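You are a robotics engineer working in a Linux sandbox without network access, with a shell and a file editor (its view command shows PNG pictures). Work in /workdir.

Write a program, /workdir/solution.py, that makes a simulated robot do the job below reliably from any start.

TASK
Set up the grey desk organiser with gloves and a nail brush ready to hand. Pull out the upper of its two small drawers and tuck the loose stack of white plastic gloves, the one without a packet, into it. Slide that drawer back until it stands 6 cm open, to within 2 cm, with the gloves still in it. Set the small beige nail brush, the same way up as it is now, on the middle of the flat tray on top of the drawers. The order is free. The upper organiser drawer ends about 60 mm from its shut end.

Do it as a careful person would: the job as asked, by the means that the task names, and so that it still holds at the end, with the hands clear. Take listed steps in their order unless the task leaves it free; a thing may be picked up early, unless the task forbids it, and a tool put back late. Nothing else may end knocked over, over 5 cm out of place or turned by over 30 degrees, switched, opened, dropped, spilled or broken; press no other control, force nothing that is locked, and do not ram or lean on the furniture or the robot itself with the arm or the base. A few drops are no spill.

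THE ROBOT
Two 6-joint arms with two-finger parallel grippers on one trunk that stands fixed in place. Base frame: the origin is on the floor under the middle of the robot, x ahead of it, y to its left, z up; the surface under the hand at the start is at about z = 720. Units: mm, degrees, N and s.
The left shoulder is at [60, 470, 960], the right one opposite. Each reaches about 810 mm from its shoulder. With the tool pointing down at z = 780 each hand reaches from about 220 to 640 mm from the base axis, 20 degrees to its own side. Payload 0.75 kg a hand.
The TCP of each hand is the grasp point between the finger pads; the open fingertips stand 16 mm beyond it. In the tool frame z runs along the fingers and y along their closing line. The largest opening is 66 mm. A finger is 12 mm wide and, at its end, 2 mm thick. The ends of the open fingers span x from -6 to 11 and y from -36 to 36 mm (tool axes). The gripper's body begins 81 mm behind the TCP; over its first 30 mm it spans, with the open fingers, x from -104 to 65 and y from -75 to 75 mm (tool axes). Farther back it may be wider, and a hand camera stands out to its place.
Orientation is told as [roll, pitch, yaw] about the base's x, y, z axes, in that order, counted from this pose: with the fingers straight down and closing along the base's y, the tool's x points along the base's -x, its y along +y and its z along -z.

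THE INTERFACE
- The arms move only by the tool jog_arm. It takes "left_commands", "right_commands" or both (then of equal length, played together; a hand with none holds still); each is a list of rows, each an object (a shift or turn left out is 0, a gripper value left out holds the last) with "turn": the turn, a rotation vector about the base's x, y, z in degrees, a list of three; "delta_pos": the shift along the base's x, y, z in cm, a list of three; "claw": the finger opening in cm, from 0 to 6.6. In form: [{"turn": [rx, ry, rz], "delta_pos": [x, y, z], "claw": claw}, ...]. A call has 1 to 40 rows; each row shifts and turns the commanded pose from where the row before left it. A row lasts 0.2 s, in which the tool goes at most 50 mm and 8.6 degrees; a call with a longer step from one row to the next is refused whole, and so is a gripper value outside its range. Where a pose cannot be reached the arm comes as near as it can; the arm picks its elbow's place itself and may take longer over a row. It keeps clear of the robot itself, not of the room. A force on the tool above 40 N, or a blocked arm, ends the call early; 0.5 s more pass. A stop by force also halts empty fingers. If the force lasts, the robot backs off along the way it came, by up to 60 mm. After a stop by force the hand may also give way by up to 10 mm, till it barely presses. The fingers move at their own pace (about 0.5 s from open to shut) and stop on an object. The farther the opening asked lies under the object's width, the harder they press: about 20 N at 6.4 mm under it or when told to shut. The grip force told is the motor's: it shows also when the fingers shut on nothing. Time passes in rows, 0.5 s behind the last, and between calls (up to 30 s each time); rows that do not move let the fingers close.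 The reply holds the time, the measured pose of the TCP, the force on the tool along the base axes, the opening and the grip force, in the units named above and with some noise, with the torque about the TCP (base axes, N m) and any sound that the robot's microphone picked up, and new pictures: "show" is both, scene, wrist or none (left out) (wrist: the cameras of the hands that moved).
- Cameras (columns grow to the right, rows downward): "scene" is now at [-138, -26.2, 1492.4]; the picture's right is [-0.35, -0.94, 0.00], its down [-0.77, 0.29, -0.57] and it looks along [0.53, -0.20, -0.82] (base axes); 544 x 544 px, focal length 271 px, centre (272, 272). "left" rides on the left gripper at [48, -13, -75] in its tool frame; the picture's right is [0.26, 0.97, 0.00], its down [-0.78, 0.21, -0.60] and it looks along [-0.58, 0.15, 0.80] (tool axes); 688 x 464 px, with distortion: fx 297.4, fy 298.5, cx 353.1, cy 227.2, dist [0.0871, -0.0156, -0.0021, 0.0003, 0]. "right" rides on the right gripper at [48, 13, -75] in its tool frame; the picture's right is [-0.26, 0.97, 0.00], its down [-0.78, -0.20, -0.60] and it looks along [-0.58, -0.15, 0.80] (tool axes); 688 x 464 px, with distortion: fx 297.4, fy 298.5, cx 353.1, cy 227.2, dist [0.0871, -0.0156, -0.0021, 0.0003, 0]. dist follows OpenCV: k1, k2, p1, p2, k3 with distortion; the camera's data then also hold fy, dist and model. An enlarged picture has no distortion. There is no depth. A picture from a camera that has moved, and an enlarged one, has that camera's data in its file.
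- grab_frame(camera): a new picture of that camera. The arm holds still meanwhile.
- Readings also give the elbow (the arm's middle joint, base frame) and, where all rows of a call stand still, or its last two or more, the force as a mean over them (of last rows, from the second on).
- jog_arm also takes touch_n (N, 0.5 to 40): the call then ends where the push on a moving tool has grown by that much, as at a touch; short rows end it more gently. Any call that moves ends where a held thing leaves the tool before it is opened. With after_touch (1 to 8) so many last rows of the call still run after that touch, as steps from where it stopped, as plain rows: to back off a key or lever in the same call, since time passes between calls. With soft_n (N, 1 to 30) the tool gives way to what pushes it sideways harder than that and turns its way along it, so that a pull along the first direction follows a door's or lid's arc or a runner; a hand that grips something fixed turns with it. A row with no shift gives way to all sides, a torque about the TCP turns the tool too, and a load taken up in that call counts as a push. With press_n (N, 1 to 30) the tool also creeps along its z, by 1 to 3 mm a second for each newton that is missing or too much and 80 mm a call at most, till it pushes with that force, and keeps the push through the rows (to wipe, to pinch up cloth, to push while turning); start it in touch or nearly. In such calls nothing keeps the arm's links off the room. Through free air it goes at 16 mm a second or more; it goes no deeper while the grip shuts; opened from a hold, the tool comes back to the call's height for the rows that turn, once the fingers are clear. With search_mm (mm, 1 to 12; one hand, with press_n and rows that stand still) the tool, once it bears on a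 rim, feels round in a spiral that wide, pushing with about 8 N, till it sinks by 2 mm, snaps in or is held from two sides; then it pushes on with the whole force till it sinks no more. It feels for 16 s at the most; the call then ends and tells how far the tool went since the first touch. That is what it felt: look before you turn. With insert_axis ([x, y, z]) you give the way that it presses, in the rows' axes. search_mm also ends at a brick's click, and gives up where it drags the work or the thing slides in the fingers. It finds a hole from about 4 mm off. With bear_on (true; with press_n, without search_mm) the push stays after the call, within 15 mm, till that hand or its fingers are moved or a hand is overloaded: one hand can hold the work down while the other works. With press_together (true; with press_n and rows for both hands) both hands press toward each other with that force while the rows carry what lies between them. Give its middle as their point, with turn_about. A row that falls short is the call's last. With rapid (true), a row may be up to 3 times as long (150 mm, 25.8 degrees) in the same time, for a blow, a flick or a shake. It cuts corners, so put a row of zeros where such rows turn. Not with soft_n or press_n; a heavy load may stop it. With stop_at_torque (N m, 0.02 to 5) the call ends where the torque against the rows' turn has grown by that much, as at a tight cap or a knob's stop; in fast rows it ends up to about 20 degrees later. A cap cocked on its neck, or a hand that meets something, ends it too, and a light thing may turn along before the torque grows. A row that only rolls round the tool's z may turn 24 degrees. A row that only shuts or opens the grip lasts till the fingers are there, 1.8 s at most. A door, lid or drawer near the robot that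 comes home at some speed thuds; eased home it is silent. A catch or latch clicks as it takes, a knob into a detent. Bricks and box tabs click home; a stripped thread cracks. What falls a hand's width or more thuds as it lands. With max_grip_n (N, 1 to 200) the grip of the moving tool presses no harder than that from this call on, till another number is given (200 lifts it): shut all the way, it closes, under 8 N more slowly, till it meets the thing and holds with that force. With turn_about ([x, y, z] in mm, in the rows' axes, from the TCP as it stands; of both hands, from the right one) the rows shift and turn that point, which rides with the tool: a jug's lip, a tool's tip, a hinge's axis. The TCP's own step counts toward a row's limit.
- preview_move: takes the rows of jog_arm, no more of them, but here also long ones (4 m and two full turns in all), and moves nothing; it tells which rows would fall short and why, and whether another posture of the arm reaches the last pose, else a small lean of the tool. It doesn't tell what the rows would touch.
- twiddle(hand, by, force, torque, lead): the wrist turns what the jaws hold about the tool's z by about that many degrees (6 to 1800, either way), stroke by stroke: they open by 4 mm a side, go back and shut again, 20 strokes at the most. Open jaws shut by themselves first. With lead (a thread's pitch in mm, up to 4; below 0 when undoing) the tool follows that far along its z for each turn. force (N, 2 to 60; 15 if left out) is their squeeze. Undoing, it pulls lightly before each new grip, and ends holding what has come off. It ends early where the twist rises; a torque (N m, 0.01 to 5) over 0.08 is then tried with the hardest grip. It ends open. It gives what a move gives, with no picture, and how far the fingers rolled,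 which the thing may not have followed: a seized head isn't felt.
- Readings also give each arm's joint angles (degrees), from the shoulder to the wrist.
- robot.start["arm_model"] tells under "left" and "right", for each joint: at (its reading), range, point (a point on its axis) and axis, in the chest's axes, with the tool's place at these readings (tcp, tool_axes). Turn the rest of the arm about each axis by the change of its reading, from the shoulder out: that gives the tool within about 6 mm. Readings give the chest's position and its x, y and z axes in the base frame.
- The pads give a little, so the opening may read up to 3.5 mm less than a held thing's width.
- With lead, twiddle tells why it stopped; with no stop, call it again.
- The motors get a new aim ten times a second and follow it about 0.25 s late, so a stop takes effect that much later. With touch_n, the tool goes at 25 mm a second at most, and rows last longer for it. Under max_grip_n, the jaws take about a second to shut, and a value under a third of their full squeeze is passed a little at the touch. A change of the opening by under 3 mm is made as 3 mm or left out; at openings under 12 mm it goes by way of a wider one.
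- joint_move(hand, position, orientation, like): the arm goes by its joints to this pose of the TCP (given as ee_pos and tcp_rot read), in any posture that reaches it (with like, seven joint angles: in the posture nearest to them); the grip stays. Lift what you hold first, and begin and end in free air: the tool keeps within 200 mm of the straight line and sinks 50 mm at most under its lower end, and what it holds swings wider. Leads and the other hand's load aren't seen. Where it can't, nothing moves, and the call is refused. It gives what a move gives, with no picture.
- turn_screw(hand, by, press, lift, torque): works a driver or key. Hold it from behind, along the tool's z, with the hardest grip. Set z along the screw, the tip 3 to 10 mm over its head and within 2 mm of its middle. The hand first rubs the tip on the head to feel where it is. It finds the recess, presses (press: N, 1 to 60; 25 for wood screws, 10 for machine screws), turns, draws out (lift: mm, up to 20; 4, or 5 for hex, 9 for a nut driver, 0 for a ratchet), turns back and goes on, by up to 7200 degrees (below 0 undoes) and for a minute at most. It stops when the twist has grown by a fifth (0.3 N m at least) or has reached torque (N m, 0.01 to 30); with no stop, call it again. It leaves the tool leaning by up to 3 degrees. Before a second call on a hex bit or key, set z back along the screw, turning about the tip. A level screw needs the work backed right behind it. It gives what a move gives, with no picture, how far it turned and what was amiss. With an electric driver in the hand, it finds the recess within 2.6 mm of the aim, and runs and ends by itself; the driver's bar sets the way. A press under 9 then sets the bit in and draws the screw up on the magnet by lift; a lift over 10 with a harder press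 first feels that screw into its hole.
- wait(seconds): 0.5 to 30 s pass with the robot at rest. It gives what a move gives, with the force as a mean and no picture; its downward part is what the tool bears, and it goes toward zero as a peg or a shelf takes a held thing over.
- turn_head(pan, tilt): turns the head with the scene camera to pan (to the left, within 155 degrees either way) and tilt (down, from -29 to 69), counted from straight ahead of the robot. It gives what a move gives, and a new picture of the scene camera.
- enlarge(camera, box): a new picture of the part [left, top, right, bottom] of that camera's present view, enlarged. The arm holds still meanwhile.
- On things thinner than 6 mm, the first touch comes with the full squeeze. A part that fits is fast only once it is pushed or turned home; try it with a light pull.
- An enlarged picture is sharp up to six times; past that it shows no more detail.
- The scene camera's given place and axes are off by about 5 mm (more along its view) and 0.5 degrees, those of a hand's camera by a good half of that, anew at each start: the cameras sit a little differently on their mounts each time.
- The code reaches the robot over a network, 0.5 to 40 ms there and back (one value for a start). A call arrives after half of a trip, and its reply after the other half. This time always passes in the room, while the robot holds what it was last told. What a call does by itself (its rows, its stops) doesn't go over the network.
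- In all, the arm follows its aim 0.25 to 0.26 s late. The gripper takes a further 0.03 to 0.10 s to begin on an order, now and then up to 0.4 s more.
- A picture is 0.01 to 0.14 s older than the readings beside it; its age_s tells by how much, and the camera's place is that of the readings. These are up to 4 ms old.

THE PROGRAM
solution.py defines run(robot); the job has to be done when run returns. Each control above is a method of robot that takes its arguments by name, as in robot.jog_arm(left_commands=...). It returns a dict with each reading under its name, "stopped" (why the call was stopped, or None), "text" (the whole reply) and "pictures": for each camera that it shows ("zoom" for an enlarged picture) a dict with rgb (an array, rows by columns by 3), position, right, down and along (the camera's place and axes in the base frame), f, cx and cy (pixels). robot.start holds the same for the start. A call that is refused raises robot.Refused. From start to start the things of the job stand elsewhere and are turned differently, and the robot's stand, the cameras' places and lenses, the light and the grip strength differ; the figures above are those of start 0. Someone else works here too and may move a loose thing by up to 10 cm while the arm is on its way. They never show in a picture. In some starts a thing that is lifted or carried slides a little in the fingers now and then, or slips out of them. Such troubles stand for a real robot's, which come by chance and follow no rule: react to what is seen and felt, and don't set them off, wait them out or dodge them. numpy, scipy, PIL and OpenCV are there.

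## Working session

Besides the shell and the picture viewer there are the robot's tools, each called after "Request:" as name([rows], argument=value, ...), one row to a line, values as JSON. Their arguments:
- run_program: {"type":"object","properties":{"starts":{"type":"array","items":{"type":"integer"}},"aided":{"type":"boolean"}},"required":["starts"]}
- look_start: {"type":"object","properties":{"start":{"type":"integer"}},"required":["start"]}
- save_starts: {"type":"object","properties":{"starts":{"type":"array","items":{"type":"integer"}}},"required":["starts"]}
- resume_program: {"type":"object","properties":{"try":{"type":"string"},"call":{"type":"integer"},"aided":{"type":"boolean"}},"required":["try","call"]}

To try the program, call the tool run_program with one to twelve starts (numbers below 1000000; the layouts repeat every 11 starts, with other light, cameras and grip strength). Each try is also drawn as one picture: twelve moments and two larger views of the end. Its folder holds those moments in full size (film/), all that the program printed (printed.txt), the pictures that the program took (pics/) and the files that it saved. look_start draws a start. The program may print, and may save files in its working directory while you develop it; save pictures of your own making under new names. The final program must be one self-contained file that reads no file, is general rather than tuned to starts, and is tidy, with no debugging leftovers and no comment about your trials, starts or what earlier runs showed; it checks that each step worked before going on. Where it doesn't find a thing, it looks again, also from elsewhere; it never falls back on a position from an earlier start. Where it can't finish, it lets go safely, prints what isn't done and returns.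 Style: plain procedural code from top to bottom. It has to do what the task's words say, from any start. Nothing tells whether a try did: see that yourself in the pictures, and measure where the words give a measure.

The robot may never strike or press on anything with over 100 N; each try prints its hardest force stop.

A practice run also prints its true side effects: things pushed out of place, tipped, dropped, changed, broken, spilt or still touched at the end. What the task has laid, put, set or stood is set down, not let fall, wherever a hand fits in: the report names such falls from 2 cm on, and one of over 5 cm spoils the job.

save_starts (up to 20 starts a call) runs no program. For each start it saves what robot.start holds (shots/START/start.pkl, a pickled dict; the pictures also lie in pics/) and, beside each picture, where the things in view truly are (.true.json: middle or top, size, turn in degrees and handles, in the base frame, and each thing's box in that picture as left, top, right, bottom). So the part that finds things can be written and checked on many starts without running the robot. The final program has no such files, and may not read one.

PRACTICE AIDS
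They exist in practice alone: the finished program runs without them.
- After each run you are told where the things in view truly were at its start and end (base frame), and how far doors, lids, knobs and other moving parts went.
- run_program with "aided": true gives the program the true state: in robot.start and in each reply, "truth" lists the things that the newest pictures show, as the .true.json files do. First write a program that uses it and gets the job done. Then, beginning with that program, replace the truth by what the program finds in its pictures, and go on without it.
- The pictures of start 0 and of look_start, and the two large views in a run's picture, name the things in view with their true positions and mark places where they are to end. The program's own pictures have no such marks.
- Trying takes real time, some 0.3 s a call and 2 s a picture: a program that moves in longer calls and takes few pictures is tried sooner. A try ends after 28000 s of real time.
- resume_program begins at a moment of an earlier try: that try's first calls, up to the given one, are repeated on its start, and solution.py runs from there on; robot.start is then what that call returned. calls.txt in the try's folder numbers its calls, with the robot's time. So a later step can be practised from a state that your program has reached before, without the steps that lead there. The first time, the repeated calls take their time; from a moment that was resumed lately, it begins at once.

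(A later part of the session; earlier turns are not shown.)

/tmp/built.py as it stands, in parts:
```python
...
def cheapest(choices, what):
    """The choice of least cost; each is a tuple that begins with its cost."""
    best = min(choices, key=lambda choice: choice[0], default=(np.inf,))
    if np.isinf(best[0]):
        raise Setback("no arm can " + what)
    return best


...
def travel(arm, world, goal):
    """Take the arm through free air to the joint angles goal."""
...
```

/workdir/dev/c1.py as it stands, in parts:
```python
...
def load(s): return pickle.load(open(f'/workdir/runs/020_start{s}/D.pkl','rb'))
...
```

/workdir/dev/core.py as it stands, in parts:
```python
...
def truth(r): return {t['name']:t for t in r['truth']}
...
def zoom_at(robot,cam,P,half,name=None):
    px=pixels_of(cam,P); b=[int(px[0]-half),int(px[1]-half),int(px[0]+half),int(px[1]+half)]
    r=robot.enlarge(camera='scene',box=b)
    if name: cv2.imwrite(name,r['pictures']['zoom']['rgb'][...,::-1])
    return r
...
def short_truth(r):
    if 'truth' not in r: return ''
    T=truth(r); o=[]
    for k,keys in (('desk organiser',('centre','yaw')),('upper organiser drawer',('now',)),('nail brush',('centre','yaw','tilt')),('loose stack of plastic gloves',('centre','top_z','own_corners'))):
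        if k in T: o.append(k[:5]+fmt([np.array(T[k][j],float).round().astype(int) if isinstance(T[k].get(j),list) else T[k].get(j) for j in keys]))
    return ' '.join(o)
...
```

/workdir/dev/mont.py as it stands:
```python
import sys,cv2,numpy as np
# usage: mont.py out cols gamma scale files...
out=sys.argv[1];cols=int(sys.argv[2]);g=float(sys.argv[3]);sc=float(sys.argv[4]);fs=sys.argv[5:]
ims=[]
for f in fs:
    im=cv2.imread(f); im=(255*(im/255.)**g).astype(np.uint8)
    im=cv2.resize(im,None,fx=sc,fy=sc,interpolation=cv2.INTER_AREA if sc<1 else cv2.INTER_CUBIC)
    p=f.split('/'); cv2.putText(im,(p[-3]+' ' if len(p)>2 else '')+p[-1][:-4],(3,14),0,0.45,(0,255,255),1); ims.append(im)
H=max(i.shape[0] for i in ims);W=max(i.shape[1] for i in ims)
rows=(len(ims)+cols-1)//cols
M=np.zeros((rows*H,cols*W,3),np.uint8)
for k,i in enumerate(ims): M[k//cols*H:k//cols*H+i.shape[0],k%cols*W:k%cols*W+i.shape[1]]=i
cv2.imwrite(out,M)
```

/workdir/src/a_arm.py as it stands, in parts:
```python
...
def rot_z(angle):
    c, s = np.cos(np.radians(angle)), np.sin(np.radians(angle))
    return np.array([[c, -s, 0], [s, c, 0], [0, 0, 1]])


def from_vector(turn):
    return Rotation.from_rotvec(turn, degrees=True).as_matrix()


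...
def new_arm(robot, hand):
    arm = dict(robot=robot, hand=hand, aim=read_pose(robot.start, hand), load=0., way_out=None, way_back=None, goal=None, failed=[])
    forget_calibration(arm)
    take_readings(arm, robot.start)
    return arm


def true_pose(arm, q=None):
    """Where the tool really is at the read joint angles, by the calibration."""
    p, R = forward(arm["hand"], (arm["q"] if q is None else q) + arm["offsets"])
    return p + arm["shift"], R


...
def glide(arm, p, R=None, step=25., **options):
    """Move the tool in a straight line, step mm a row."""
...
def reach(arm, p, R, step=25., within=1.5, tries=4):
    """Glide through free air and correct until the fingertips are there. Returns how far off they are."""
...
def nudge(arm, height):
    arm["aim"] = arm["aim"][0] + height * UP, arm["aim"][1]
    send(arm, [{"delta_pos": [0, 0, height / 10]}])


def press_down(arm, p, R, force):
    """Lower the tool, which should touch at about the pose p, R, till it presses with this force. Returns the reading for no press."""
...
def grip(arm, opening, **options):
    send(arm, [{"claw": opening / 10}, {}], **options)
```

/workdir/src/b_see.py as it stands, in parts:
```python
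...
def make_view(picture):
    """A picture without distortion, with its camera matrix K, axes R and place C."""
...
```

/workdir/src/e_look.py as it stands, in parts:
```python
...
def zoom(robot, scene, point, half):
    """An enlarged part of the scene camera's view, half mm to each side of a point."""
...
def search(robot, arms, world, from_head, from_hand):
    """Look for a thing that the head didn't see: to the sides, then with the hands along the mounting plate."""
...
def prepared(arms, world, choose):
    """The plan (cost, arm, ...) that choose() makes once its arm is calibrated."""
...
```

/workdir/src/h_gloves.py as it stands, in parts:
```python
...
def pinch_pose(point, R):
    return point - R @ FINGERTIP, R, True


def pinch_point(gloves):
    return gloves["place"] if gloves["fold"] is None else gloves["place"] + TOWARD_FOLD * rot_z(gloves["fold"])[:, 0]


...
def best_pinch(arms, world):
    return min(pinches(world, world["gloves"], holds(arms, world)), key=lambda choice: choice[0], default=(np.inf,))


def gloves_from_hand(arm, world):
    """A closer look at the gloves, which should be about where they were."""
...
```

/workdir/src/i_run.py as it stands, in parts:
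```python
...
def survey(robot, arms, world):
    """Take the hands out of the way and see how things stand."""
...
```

Request:
run_program(starts=[162,163], aided=true)

```text
start 162: the program ran to its end; ended at 234 s after 168 calls; force stops 0; side effects: none; picture: runs/044_start162/film.png
truly, at the start (base frame, mm): upper organiser drawer middle [545.0, -139.0, 789.0], slid to 0.0 (shut 0.0, open 145.0); loose stack of plastic gloves middle [279.0, -343.0, 723.0], its own corners [[222.0, -276.0, 722.0], [219.0, -409.0, 723.0], [359.0, -399.0, 723.0], [339.0, -268.0, 722.0]], 100% lying open; upper drawer top [546.0, -139.0, 778.0], turned -90.0 degrees; nail brush middle [275.0, -73.0, 737.0], turned -4.0 degrees; top tray of the organiser top [550.0, -139.0, 826.0], turned -90.0 degrees; desk organiser middle [550.0, -227.0, 776.0], turned -90.0 degrees; packet of large gloves middle [461.0, 342.0, 723.0], its own corners [[348.0, 249.0, 721.0], [463.0, 255.0, 720.0], [463.0, 430.0, 720.0], [349.0, 434.0, 726.0]], 75% lying open; lower organiser drawer middle [545.0, -139.0, 739.0], slid to 0.0 (shut 0.0, open 145.0)
truly, at the end (base frame, mm): upper organiser drawer middle [486.0, -140.0, 789.0], slid to 58.5 (shut 0.0, open 145.0); loose stack of plastic gloves middle [479.0, -147.0, 792.0], its own corners [[501.0, -184.0, 791.0], [520.0, -100.0, 790.0], [403.0, -151.0, 782.0], [440.0, -96.0, 793.0]], 68% lying open; upper drawer top [487.0, -140.0, 778.0], turned -90.0 degrees; nail brush middle [552.0, -140.0, 843.0], turned -180.0 degrees; top tray of the organiser top [550.0, -140.0, 826.0], turned -90.0 degrees
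truly, parts that move: upper organiser drawer slides from 0 (shut) to 145 (open) mm: 0 at the start, 0 to 144.9 on the way, 58.5 at the end; lower organiser drawer slides from 0 (shut) to 145 (open) mm: 0 at the start, 0 to 0 on the way, 0 at the end

start 163: the program ran to its end; ended at 289 s after 217 calls; force stops 0; side effects: none; picture: runs/044_start163/film.png
truly, at the start (base frame, mm): upper organiser drawer middle [545.0, 44.0, 789.0], slid to 0.0 (shut 0.0, open 145.0); loose stack of plastic gloves middle [279.0, -293.0, 723.0], its own corners [[222.0, -226.0, 722.0], [219.0, -359.0, 723.0], [359.0, -349.0, 723.0], [339.0, -218.0, 722.0]], 100% lying open; nail brush middle [269.0, 247.0, 737.0], turned 175.0 degrees; top tray of the organiser top [550.0, 44.0, 826.0], turned -90.0 degrees; desk organiser middle [550.0, -44.0, 776.0], turned -90.0 degrees; lower organiser drawer middle [545.0, 44.0, 739.0], slid to 0.0 (shut 0.0, open 145.0); packet of large gloves middle [461.0, 392.0, 723.0], its own corners [[348.0, 299.0, 721.0], [463.0, 305.0, 720.0], [463.0, 480.0, 720.0], [349.0, 484.0, 726.0]], 75% lying open
truly, at the end (base frame, mm): upper organiser drawer middle [483.0, 38.0, 789.0], slid to 60.2 (shut 0.0, open 145.0); loose stack of plastic gloves middle [469.0, 37.0, 789.0], its own corners [[511.0, 84.0, 787.0], [524.0, 83.0, 791.0], [399.0, 46.0, 804.0], [399.0, 61.0, 782.0]], 75% lying open; upper drawer top [484.0, 38.0, 778.0], turned -87.0 degrees; nail brush middle [549.0, 41.0, 843.0], turned -10.0 degrees; top tray of the organiser top [548.0, 41.0, 826.0], turned -87.0 degrees
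truly, parts that move: upper organiser drawer slides from 0 (shut) to 145 (open) mm: 0 at the start, 0 to 144.4 on the way, 60.2 at the end; lower organiser drawer slides from 0 (shut) to 145 (open) mm: 0 at the start, 0 to 0.2 on the way, 0.2 at the end
```

```bash
cd /workdir && sed -n 100,130p runs/043_start162/calls.txt | cut -c1-150 | tr '\n' ';'; echo; grep -h -A1 "^closing\|^pinched\|^over\|^tuck plan\|^inside\|^level" runs/044*/out.txt | grep -v "^--" | cut -c1-260; sed -n 206,268p src/c_find.py
```

```text
100 139.8 s jog_arm;101 141.4 s joint_move;102 143.0 s joint_move;103 144.0 s turn_head;104 144.1 s enlarge;105 146.7 s enlarge;106 147.2 s enlarge;107 150.7 s jog_arm;108 152.2 s joint_move;109 153.6 s joint_move;110 154.6 s wait;111 154.6 s grab_frame;112 156.1 s jog_arm;113 157.1 s wait;114 157.1 s grab_frame;115 158.1 s jog_arm;116 159.2 s jog_arm;117 160.3 s jog_arm;118 161.5 s jog_arm;119 162.2 s jog_arm;120 162.9 s jog_arm;121 164.2 s jog_arm;122 165.6 s jog_arm;123 166.9 s jog_arm;124 172.6 s jog_arm;125 175.6 s jog_arm;126 182.4 s jog_arm;127 183.1 s jog_arm;128 183.8 s jog_arm;129 183.8 s enlarge;130 187.4 s jog_arm;
level way 31
organiser share 67 0.99
tuck plan 0.30 right 12 180 [-0.21,-0.,-0.98] [-0.01,1.,0.]
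gloves from hand ([291.7,-345.8,723.] 18824.45 92.58) [297.,-344.8,723.]
closing 49.80 12.60 2.96
closing 32.30 12.30 3.06
closing 17.50 12.00 2.97
closing 9.10 10.70 2.88
pinched tip [295.1,-358.,725.8] w 9.10 F [-6.3,-3.6,16.7] q [23.,25.,132.,6.,36.,16.]
    T desk ([550,-228,776] -90.00) upper(144.90) nail ([552,-140,843] -180.00 0) loose([282,-334,725] 738.00 [220,-277,722,233,-396,724,359,-376,722,333,-260,722])
level way 30
over tip [389.7,-149.6,911.9] w 5.30 F [11.6,14.3,-0.3] q [50.,17.,94.,-13.,62.,-126.]
    T desk ([550,-228,776] -90.00) upper(144.90) nail ([552,-140,843] -180.00 0) loose([387,-150,880] 926.00 [435,-179,816,416,-102,889,316,-148,876,344,-140,806])
inside tip [393.6,-154.7,795.5] w 5.30 F [9.8,14.6,-4.3] q [49.,28.,102.,-15.,43.,-122.]
    T desk ([550,-228,776] -90.00) upper(143.90) nail ([552,-140,843] -180.00 0) loose([393,-152,792] 816.00 [417,-185,793,432,-112,800,318,-157,782,355,-97,794])
level way 32
organiser share 63 0.90
tuck plan 2.40 right 12 180 [-0.21,-0.,-0.98] [-0.02,1.,0.]
gloves from hand ([291.8,-308.,723.] 18607.68 93.62) [295.,-305.4,723.]
closing 49.40 10.70 4.24
closing 34.30 7.30 4.25
Setback: the right arm was stopped: stopped in row 1 (right hand): the held thing left the tool; the commanded pose is now the measured one
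tuck plan 3.80 right 12 0 [-0.21,-0.01,-0.98] [0.05,-1.,0.]
gloves from hand ([289.3,-312.8,723.] 19659.10 -87.64) [295.1,-314.5,723.]
closing 48.30 8.40 3.37
closing 34.00 9.20 3.27
closing 19.40 9.90 3.18
closing 6.50 8.60 3.36
pinched tip [289.9,-326.,726.4] w 6.50 F [-1.6,0.5,14.5] q [31.,25.,129.,8.,38.,-163.]
    T desk ([551,-44,776] -90.00) upper(143.50) nail ([552,44,843] -13.00 0) loose([277,-300,727] 756.00 [214,-253,722,234,-364,739,360,-312,733,324,-232,722])
level way 31
over tip [392.4,24.1,915.1] w 5.40 F [13.7,22.2,-0.9] q [57.,37.,63.,-1.,59.,56.]
    T desk ([551,-44,776] -90.00) upper(143.50) nail ([552,44,843] -13.00 0) loose([386,36,891] 932.00 [415,35,830,438,79,898,310,32,897,348,14,834])
inside tip [391.1,18.3,795.4] w 5.40 F [11.,20.1,-5.8] q [56.,44.,74.,-0.,40.,54.]
    T desk ([551,-44,776] -90.00) upper(144.40) nail ([552,43,843] -12.00 0) loose([385,36,790] 820.00 [427,86,783,439,78,798,318,34,810,318,62,782])
def table_grey(view, usable):
    """How bright the bare, dark table is in this view."""
    rows, columns = np.nonzero(usable[::4, ::4])
    spots = on_level(view, 4 * np.c_[columns, rows], TABLE)
    near = (spots[:, 0] > 100) & (spots[:, 0] < 600) & (np.abs(spots[:, 1]) < 650)
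    return np.percentile(view["grey"][4 * rows[near], 4 * columns[near]], 30) if near.sum() > 50 else np.inf


def toward_fold(view, usable, middle):
    """The bearing from the glove's fingertips to its fold, by the slits between its fingers; None if they don't show."""
    steps = np.arange(-100., 101.)
    grid = np.stack([*np.meshgrid(steps, steps), np.full((len(steps),) * 2, 2.)], -1)
    pixels = pixels_of(view, middle + grid)
    inside = cv2.erode((look_up(usable.astype(np.float32), pixels) > .99).astype(np.uint8), np.ones((11, 11), np.uint8)) > 0
    top = cv2.GaussianBlur(np.log(look_up(view["grey"], pixels) + 8), (0, 0), 1)
    slits = np.maximum(cv2.morphologyEx(top, cv2.MORPH_BLACKHAT, np.ones((9, 9), np.uint8)) - .04, 0)
    slope = (cv2.Sobel(slits, cv2.CV_32F, 1, 0) + 1j * cv2.Sobel(slits, cv2.CV_32F, 0, 1))[inside]
    across = (slope * slope).sum()
    if inside.sum() < 1500 or not slits[inside].any() or abs(across) <= .35 * (np.abs(slope) ** 2).sum():
        return None
    along = rot_z(np.angle(across, deg=True) / 2 + 90)[:, 0]
    spots = grid[inside] @ along
    return bearing(along * np.sign(spots.mean() - np.average(spots, weights=slits[inside])))


def white_sheets(view, usable, table, threshold):
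    """The sharp-edged, plain white patches on the table that are brighter than the threshold. The packet is larger, and printed."""
    grey = cv2.GaussianBlur(view["grey"], (0, 0), .8)
    over_green, over_blue = tints(view)
    white = usable & (grey > threshold) & (over_blue < .2)
    count, labels, stats, _ = cv2.connectedComponentsWithStats(white.astype(np.uint8))
    for k in np.flatnonzero(stats[1:, 4] >= 30) + 1:
        patch = labels == k
        if np.median(grey[patch]) < 2.2 * table or np.median(over_blue[patch]) > .135:
            continue
        contour = max(cv2.findContours(patch.astype(np.uint8), cv2.RETR_EXTERNAL, cv2.CHAIN_APPROX_NONE)[0], key=len)[:, 0]
        outline = cv2.convexHull(on_level(view, contour, TABLE + 3)[:, :2].astype(np.float32))[:, 0]
        moments, (_, size, angle) = cv2.moments(outline), cv2.minAreaRect(outline)
        if not (2000 < moments["m00"] < 36000 and max(size) < 290 and min(size) > 35):
            continue
        middle = np.array([moments["m10"] / moments["m00"], moments["m01"] / moments["m00"], TABLE + 3])
        inside = np.zeros(grey.shape, np.uint8)
        fill_hull(inside, contour)
        inside = (inside > 0) & usable
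        blueness = (over_green - over_blue)[inside]
        plain = np.mean(blueness > np.percentile(blueness, 30) + .09) < .03
        outward = unit(contour - contour.mean(0) + 1e-6)
        free = look_up(usable.astype(np.float32), contour + 6 * outward) > .99
        edged = np.mean(free & (look_up(grey, contour - 4 * outward) > 1.45 * look_up(grey, contour + 6 * outward)))
        debug_sheet(middle, moments["m00"], plain, edged, white[inside].mean(), np.median(grey[patch]) / table, np.median(over_blue[patch]), threshold)
        if plain and edged > .35 and white[inside].mean() > .6 and 80 < middle[0] < 720 and abs(middle[1]) < 640:
            yield dict(place=middle, outline=outline, area=moments["m00"], yaw=angle + 90 * (size[1] > size[0]),
                       fold=toward_fold(view, inside, middle), unfolded=max(size) > 185, threshold=threshold, filled=white[inside].mean())


def see_gloves(view, covered):
    """The loose gloves on the table, outside the mask covered; None if not in view."""
    usable = ~view["hidden"] & ~covered
    table = table_grey(view, usable)
    for times in (1.75, 1.4, 2.2):
        gloves = max(white_sheets(view, usable, table, times * table + 10), key=lambda sheet: sheet["area"], default=None)
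        if gloves:
            return gloves
```

```bash
cd /workdir && cat > dev/pinchstats.py <<'EOF'
import sys,re
for d in sys.argv[1:]:
    try: L=open(d+'/out.txt').read().splitlines()
    except Exception: continue
    for i,l in enumerate(L):
        if l.startswith('tuck plan'):
            seg=L[i:i+30]; o=[d.split('/')[-1],' '.join(l.split()[3:6])]; F=[];H=[]
            for j,s in enumerate(seg[1:],1):
                if s.startswith('WORLD'):
                    m=re.search(r'loose\(\[.*?\] (\d+)\S* \[(.*?)\]',seg[j+1]) if j+1<len(seg) else None
                    if m: o.append('END top %s low %d'%(m.group(1),min(map(int,m.group(2).split(',')[2::3]))))
                    break
                if s.startswith('closing'): F.append(round(float(s.split()[2]))); H.append(float(s.split()[3]))
                if s.startswith('Setback'): o.append(s[:60])
                if s.startswith(('pinched','over')):
                    w=re.search(r' w (\S+)',s).group(1); m=re.search(r'loose\(\[(.*?)\] (\d+)\S* \[(.*?)\]',seg[j+1]); tip=float(re.search(r'tip \[(.*?)\]',s).group(1).split(',')[2])
                    if s.startswith('pinched'): o.append('F%s w %s top %s'%(F,w,m and m.group(2)))
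                    else: o.append('| w %s hang %s'%(w,m and round(tip-min(map(int,m.group(3).split(',')[2::3])))))
            print(*o)
EOF
python dev/pinchstats.py runs/0[234]*_start*
```

```text
033_start55 right 12 0 F[] w 9.80 top 739 | w 6.10 hang 91
033_start56 left 12 0 F[] w 5.40 top 748 | w 5.40 hang 49
033_start57 right 0 0 F[] w 9.70 top 738 | w 6.30 hang 98
034_start58 right 12 180 F[] w 8.80 top 742 | w 4.50 hang 94 END top 817 low 782
034_start61 right 12 0 F[] w 11.50 top 756 | w 4.60 hang 104 END top 813 low 782
034_start62 left 24 0 F[] w 6.50 top 751 | w 6.50 hang 78 END top 811 low 782
034_start68 right 0 0 F[] w 11.40 top 747 | w 7.10 hang 80 END top 818 low 782
035_start59 right 12 180 F[] w 8.70 top 739 | w 5.00 hang 105 END top 815 low 782
035_start60 right 12 180 F[] w 7.40 top 739 | w 5.90 hang 102 END top 814 low 789
035_start63 right 12 180 F[] w 9.20 top 741 | w 7.30 hang 75 END top 817 low 782
035_start64 right 12 180 F[] w 8.90 top 739 | w 5.50 hang 104 END top 838 low 782
035_start65 right 12 180 F[] w 8.60 top 744 | w 5.40 hang 93 END top 814 low 790
035_start66 right 12 0 F[] w 8.70 top 740 | w 5.70 hang 101 END top 810 low 782
035_start67 left 24 0 F[] w 7.20 top 745 | w 7.00 hang 78 END top 810 low 782
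035_start69 right 12 180 F[] w 8.00 top 749 | w 3.20 hang 131 END top 822 low 782
035_start70 right 12 180 F[] w 9.60 top 740 | w 7.40 hang 75 END top 815 low 782
035_start71 right 12 180 F[] w 9.30 top 738 | w 5.10 hang 105 END top 814 low 782
037_start117 left 24 0 F[8, 8, 6, 7] w 8.20 top 747 | w 7.70 hang 63 END top 817 low 782
037_start118 right 12 180 F[11, 8, 8, 7] w 8.80 top 739 | w 5.50 hang 106 END top 813 low 782
037_start119 right 12 180 F[11, 12, 11, 12] w 8.00 top 748 | w 6.80 hang 80 END top 815 low 782
037_start120 right 12 180 F[11, 13, 12, 12] w 10.30 top 740 | w 7.60 hang 77 END top 815 low 782
037_start121 right 12 0 F[10, 9, 10, 11] w 9.00 top 739 | w 6.50 hang 100 END top 813 low 782
037_start122 left 24 0 F[8, 7, 6, 5] w 7.50 top 748 | w 6.60 hang 76 END top 817 low 781
037_start123 right 0 0 F[10, 8, 7, 6] w 8.10 top 746 | w 8.10 hang 73 END top 813 low 782
037_start124 right 12 180 F[14, 10, 7, 10] w 7.60 top 742 | w 5.00 hang 104 END top 814 low 782
037_start125 right 12 180 F[9, 9, 9, 6] w 9.50 top 739 | w 4.80 hang 108 END top 811 low 781
037_start126 right 12 180 F[9, 9, 7, 9] w 8.80 top 739 | w 5.40 hang 103 END top 810 low 781
038_start116 right 12 0 F[6, 6, 6, 5] w 8.10 top 753 | w 7.80 hang 62 END top 835 low 782
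038_start127 right 12 0 F[8, 7, 5, 6] w 3.10 top 739 | w 3.10 hang 182 END top 834 low 723
038_start138 right 12 0 F[12, 10, 9, 9] w 8.20 top 755 | w 8.10 hang 67 END top 814 low 784
039_start105 right 12 0 F[11, 10, 10, 9] w 7.80 top 749 | w 7.80 hang 62 END top 820 low 782
039_start127 right 12 0 F[7, 7, 7, 8] w 5.30 top 745 | w 5.30 hang 87 END top 817 low 782
039_start138 right 12 0 F[9, 6, 6, 6] w 7.20 top 754 | w 7.00 hang 66 END top 828 low 782
039_start149 right 12 0 F[11, 10, 8, 11] w 7.90 top 758 | w 7.90 hang 72 END top 833 low 782
039_start160 right 12 0 F[7, 8, 6, 6] w 7.80 top 765 | w 7.70 hang 64 END top 827 low 782
039_start61 right 12 0 F[9, 11, 10, 11] w 7.80 top 750 | w 7.60 hang 82 END top 815 low 781
044_start162 right 12 180 F[13, 12, 12, 11] w 9.10 top 738 | w 5.30 hang 106 END top 817 low 782
044_start163 right 12 180 Setback: the right arm was stopped: stopped in row 1 (right  END top 731 low 722
044_start163 right 12 0 F[8, 9, 10, 9] w 6.50 top 756 | w 5.40 hang 85 END top 815 low 782
```

```bash
cd /workdir && cat > solution.py <<'EOF'
import sys; sys.path.insert(0,'/workdir/dev')
import core
from core import *
def run(robot):
    r=robot.start
    print('w',r['right_gripper_width'],r['right_ee_pos'],r['right_tcp_rot'])
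    sc=r['pictures'].get('scene')
    r=robot.turn_head(pan=0,tilt=50); print(short_truth(r))
    v=make_view(r['pictures']['scene'])
    zoom_at(robot,v,np.array(r['right_ee_pos'])-[0,0,70],50,'z.png')
    r=robot.grab_frame(camera='right'); print(short_truth(r))
EOF
sed -n 112,148p runs/043_start163/calls.txt | cut -c1-150 | tr '\n' ';'
```

```text
112 152.4 s joint_move;113 153.4 s wait;114 153.4 s grab_frame;115 156.5 s joint_move;116 157.5 s wait;117 157.5 s grab_frame;118 159.8 s joint_move;119 161.9 s joint_move;120 163.9 s joint_move;121 164.8 s joint_move;122 165.8 s wait;123 165.8 s grab_frame;124 169.0 s joint_move;125 170.0 s wait;126 170.0 s grab_frame;127 173.0 s jog_arm;128 174.5 s joint_move;129 175.5 s wait;130 175.5 s grab_frame;131 176.9 s jog_arm;132 177.9 s wait;133 177.9 s grab_frame;134 178.9 s jog_arm;135 180.0 s jog_arm;136 181.3 s jog_arm;137 182.7 s jog_arm;138 183.4 s jog_arm;139 184.5 s jog_arm;140 186.0 s jog_arm;141 187.3 s jog_arm;142 188.5 s jog_arm;143 191.4 s jog_arm;144 198.0 s jog_arm;145 198.7 s jog_arm;146 199.4 s jog_arm;147 199.4 s enlarge;148 203.2 s jog_arm;
```

Request:
resume_program(try="043_start162", call=125, aided=true)

```text
start 162: the program ran to its end; ended at 177 s after 3 calls; force stops 0; side effects: spare gloves is still touched; picture: runs/045_start162/film.png
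truly, at the start (base frame, mm): upper organiser drawer middle [545.0, -139.0, 789.0], slid to 0.0 (shut 0.0, open 145.0); loose stack of plastic gloves middle [279.0, -343.0, 723.0], its own corners [[222.0, -276.0, 722.0], [219.0, -409.0, 723.0], [359.0, -399.0, 723.0], [339.0, -268.0, 722.0]], 100% lying open; upper drawer top [546.0, -139.0, 778.0], turned -90.0 degrees; nail brush middle [275.0, -73.0, 737.0], turned -4.0 degrees; top tray of the organiser top [550.0, -139.0, 826.0], turned -90.0 degrees; desk organiser middle [550.0, -227.0, 776.0], turned -90.0 degrees; packet of large gloves middle [461.0, 342.0, 723.0], its own corners [[348.0, 249.0, 721.0], [463.0, 255.0, 720.0], [463.0, 430.0, 720.0], [349.0, 434.0, 726.0]], 75% lying open; lower organiser drawer middle [545.0, -139.0, 739.0], slid to 0.0 (shut 0.0, open 145.0)
truly, at the end (base frame, mm): upper organiser drawer middle [406.0, -139.0, 789.0], slid to 141.0 (shut 0.0, open 145.0); loose stack of plastic gloves middle [280.0, -349.0, 786.0], its own corners [[221.0, -312.0, 722.0], [222.0, -380.0, 816.0], [353.0, -349.0, 815.0], [337.0, -299.0, 722.0]], 58% lying open; upper drawer top [407.0, -139.0, 778.0], turned -90.0 degrees; nail brush middle [554.0, -140.0, 843.0], turned 180.0 degrees; desk organiser middle [552.0, -227.0, 776.0], turned -90.0 degrees; lower organiser drawer middle [547.0, -139.0, 739.0], slid to 0.4 (shut 0.0, open 145.0); pen middle [538.0, -665.0, 725.0], turned -84.0 degrees; pen middle [568.0, -660.0, 725.0], turned -94.0 degrees
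truly, parts that move: upper organiser drawer slides from 0 (shut) to 145 (open) mm: 0 at the start, 0 to 141 on the way, 141 at the end; lower organiser drawer slides from 0 (shut) to 145 (open) mm: 0 at the start, 0 to 0.5 on the way, 0.4 at the end
w 5.7 [291.2, -360.2, 856.2] [-1.4, 12.5, 1.7]
desk ([552,-227,776] -90.00) upper(141.00) nail ([554,-140,843] 180.00 0) loose([280,-349,786] 857.00 [221,-312,722,222,-380,816,353,-349,815,337,-299,722])
desk ([552,-227,776] -90.00) upper(141.00) nail ([554,-140,843] 180.00 0) loose([280,-349,786] 857.00 [221,-312,722,222,-380,816,353,-349,815,337,-299,722])
```

```bash
cd /workdir && ls runs/045_start162 runs/045_start162/pics; python dev/mont.py /tmp/m.png 2 0.6 0.9 runs/045_start162/z.png $(ls runs/045_start162/pics/*right.png | tail -1)
```

```text
runs/045_start162:
calls.txt
film
film.png
pics
printed.txt
solution.py
z.png

runs/045_start162/pics:
153_scene.json
153_scene.png
154_zoom.json
154_zoom.png
155_right.json
155_right.png
```

View /tmp/m.png

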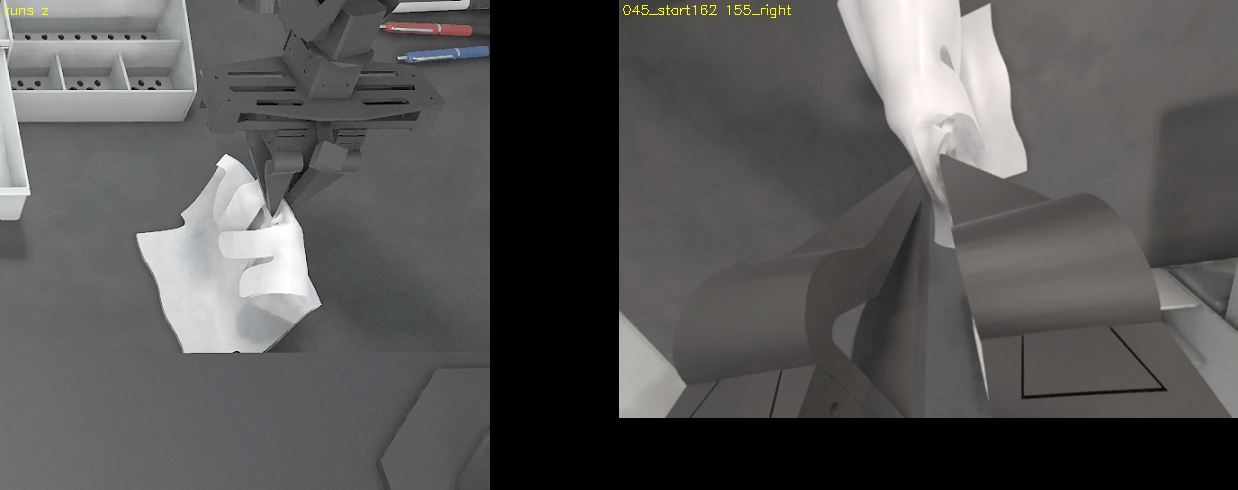

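```bash
cd /workdir && cat > dev/stub_pinch.py <<'EOF'
import sys,os,re; sys.path.insert(0,'/workdir/dev')
import core, contextlib, traceback, json
from core import *
def gl(robot,arm):
    r=robot.grab_frame(camera=arm['hand']); T=truth(r).get('loose stack of plastic gloves')
    if not T:
        r=robot.grab_frame(camera='scene'); T=truth(r).get('loose stack of plastic gloves')
    return T
def trial(robot,arms,world,P,k):
    g=world['gloves']
    if g['fold'] is None: g['fold']=world['fold0']
    world['fold0']=g['fold']
    core.TOWARD_FOLD=P.get('tf',14.)
    if P.get('across'): core.ridge_bearings=lambda gloves:[(0,gloves['fold']),(0,gloves['fold']+180)]
    cost, arm, q, R, lean, roll = prepared(arms, world, lambda: cheapest([best_pinch(arms, world)], "pinch"))
    grip(arm,OPEN); travel(arm,world,q)
    g=gloves_from_hand(arm,world); point=pinch_point(g)
    f=rot_z(g['fold'])[:,0]
    R=from_vector(P.get('tilt',0)*np.cross(UP,f))@R
    p=pinch_pose(point,R)[0]; ops=P.get('ops',(OPEN,50,34,18,0)); press=P.get('F',9.)
    reach(arm,p+45*UP,R,within=2.5); grip(arm,ops[0]); free=press_down(arm,p,R,press); F=[]
    for o in ops[1:]:
        if arm["force"][2]-free>press+4: nudge(arm,min((arm["force"][2]-free-press)/4,3))
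        try: grip(arm,o)
        except Setback as e: print('   ',e)
        F.append(round(arm['force'][2]-free))
    w0=arm['width']; top=gl(robot,arm)['top_z']
    if k==0: zoom(robot,world['scene'],point,110)
    glide(arm,p+12*UP,R,10); glide(arm,p+50*UP,R,10); w1=arm['width']
    H=200 if k==P.get('n',2)-1 else 120
    glide(arm,p+H*UP,R,10); T=gl(robot,arm); tip=(true_pose(arm)[0]+true_pose(arm)[1]@FINGERTIP)
    c=np.array(T['own_corners']); d=np.linalg.norm(c-tip,axis=1)
    zoom(robot,world['scene'],tip-60*UP,120)
    print('RES',k,P,arm['hand'],lean,roll,'F',F,'w',w0,w1,arm['width'],'top',top,'hang',round(tip[2]-c[:,2].min()),'dist',d.round())
    glide(arm,p+10*UP,R,8); grip(arm,OPEN); glide(arm,p+60*UP,R,10)
def run(robot):
    S=int(re.search(r'start(\d+)',os.getcwd()+os.environ.get('START','')).group(1)) if re.search(r'start(\d+)',os.getcwd()) else None
    with open('out.txt','w',buffering=1) as f, contextlib.redirect_stdout(f):
        try:
            print(os.getcwd())
            P=json.load(open('/workdir/dev/params.json'))[str(S)]
            arms = {hand: new_arm(robot, hand) for hand in HANDS}
            world = dict(fresh=False, scene=dict(pan=0), box=None, opening=0., missed_lips=0, brush=None, gloves=None, thin_pinches=0, empty=[], lifted=False, tucked=False, stray=None, pokes=0)
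            for k in range(P.get('n',2)):
                survey(robot,arms,world); trial(robot,arms,world,P,k)
        except Exception: traceback.print_exc(file=f)
EOF
cat > solution.py <<'EOF'
import os
def run(robot):
    print(os.getcwd(), [k for k in robot.start])
EOF
```

```text
(no output)
```

Request:
run_program(starts=[162], aided=true)

```text
start 162: the program ran to its end; ended at 0 s after 0 calls; force stops 0; side effects: none; picture: runs/046_start162/film.png
truly, at the start (base frame, mm): upper organiser drawer middle [545.0, -139.0, 789.0], slid to 0.0 (shut 0.0, open 145.0); loose stack of plastic gloves middle [279.0, -343.0, 723.0], its own corners [[222.0, -276.0, 722.0], [219.0, -409.0, 723.0], [359.0, -399.0, 723.0], [339.0, -268.0, 722.0]], 100% lying open; upper drawer top [546.0, -139.0, 778.0], turned -90.0 degrees; nail brush middle [275.0, -73.0, 737.0], turned -4.0 degrees; top tray of the organiser top [550.0, -139.0, 826.0], turned -90.0 degrees; desk organiser middle [550.0, -227.0, 776.0], turned -90.0 degrees; packet of large gloves middle [461.0, 342.0, 723.0], its own corners [[348.0, 249.0, 721.0], [463.0, 255.0, 720.0], [463.0, 430.0, 720.0], [349.0, 434.0, 726.0]], 75% lying open; lower organiser drawer middle [545.0, -139.0, 739.0], slid to 0.0 (shut 0.0, open 145.0)
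truly, at the end (base frame, mm): upper organiser drawer middle [545.0, -139.0, 789.0], slid to 0.0 (shut 0.0, open 145.0); loose stack of plastic gloves middle [279.0, -343.0, 723.0], its own corners [[222.0, -276.0, 722.0], [219.0, -409.0, 723.0], [359.0, -399.0, 723.0], [339.0, -268.0, 722.0]], 100% lying open; upper drawer top [546.0, -139.0, 778.0], turned -90.0 degrees; nail brush middle [275.0, -73.0, 737.0], turned -4.0 degrees; top tray of the organiser top [550.0, -139.0, 826.0], turned -90.0 degrees; desk organiser middle [550.0, -227.0, 776.0], turned -90.0 degrees; packet of large gloves middle [461.0, 342.0, 723.0], its own corners [[348.0, 249.0, 721.0], [463.0, 255.0, 720.0], [463.0, 430.0, 720.0], [349.0, 434.0, 726.0]], 75% lying open; lower organiser drawer middle [545.0, -139.0, 739.0], slid to 0.0 (shut 0.0, open 145.0)
truly, parts that move: upper organiser drawer slides from 0 (shut) to 145 (open) mm: 0 at the start, 0 to 0 on the way, 0 at the end; lower organiser drawer slides from 0 (shut) to 145 (open) mm: 0 at the start, 0 to 0 on the way, 0 at the end
/workdir/runs/046_start162 ['stopped', 'text', 'time', 'left_ee_pos', 'left_tcp_rot', 'left_wrist_force', 'left_torque', 'left_gripper_width', 'left_gripper_force', 'left_joint angles', 'left_elbow', 'right_ee_pos', 'right_tcp_rot', 'right_wrist_force', 'right_torque', 'right_gripper_width', 'right_gripper_force', 'right_joint angles', 'right_elbow', 'chest position', 'chest axes', 'head pan, tilt', 'truth', 'pictures', 'arm_model']
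```

```bash
cd /workdir && cp dev/stub_pinch.py solution.py && python - <<'EOF'
import json
S=[1001,1003,1005,1006,1012,1014,1016,1017,1023,1025,1027,1028]
P=[dict(tf=0),dict(tf=-14),dict(tf=26),dict(tf=36),dict(tf=42,tilt=4),dict(tf=52,tilt=4),dict(tf=14,F=16),dict(tf=14,F=4),dict(tf=14,ops=[66,0]),dict(tf=42,across=1),dict(tf=14,across=1),dict(tf=26,F=16)]
json.dump(dict(zip(map(str,S),P)),open('dev/params.json','w')); print(S)
EOF
```

```text
[1001, 1003, 1005, 1006, 1012, 1014, 1016, 1017, 1023, 1025, 1027, 1028]
```

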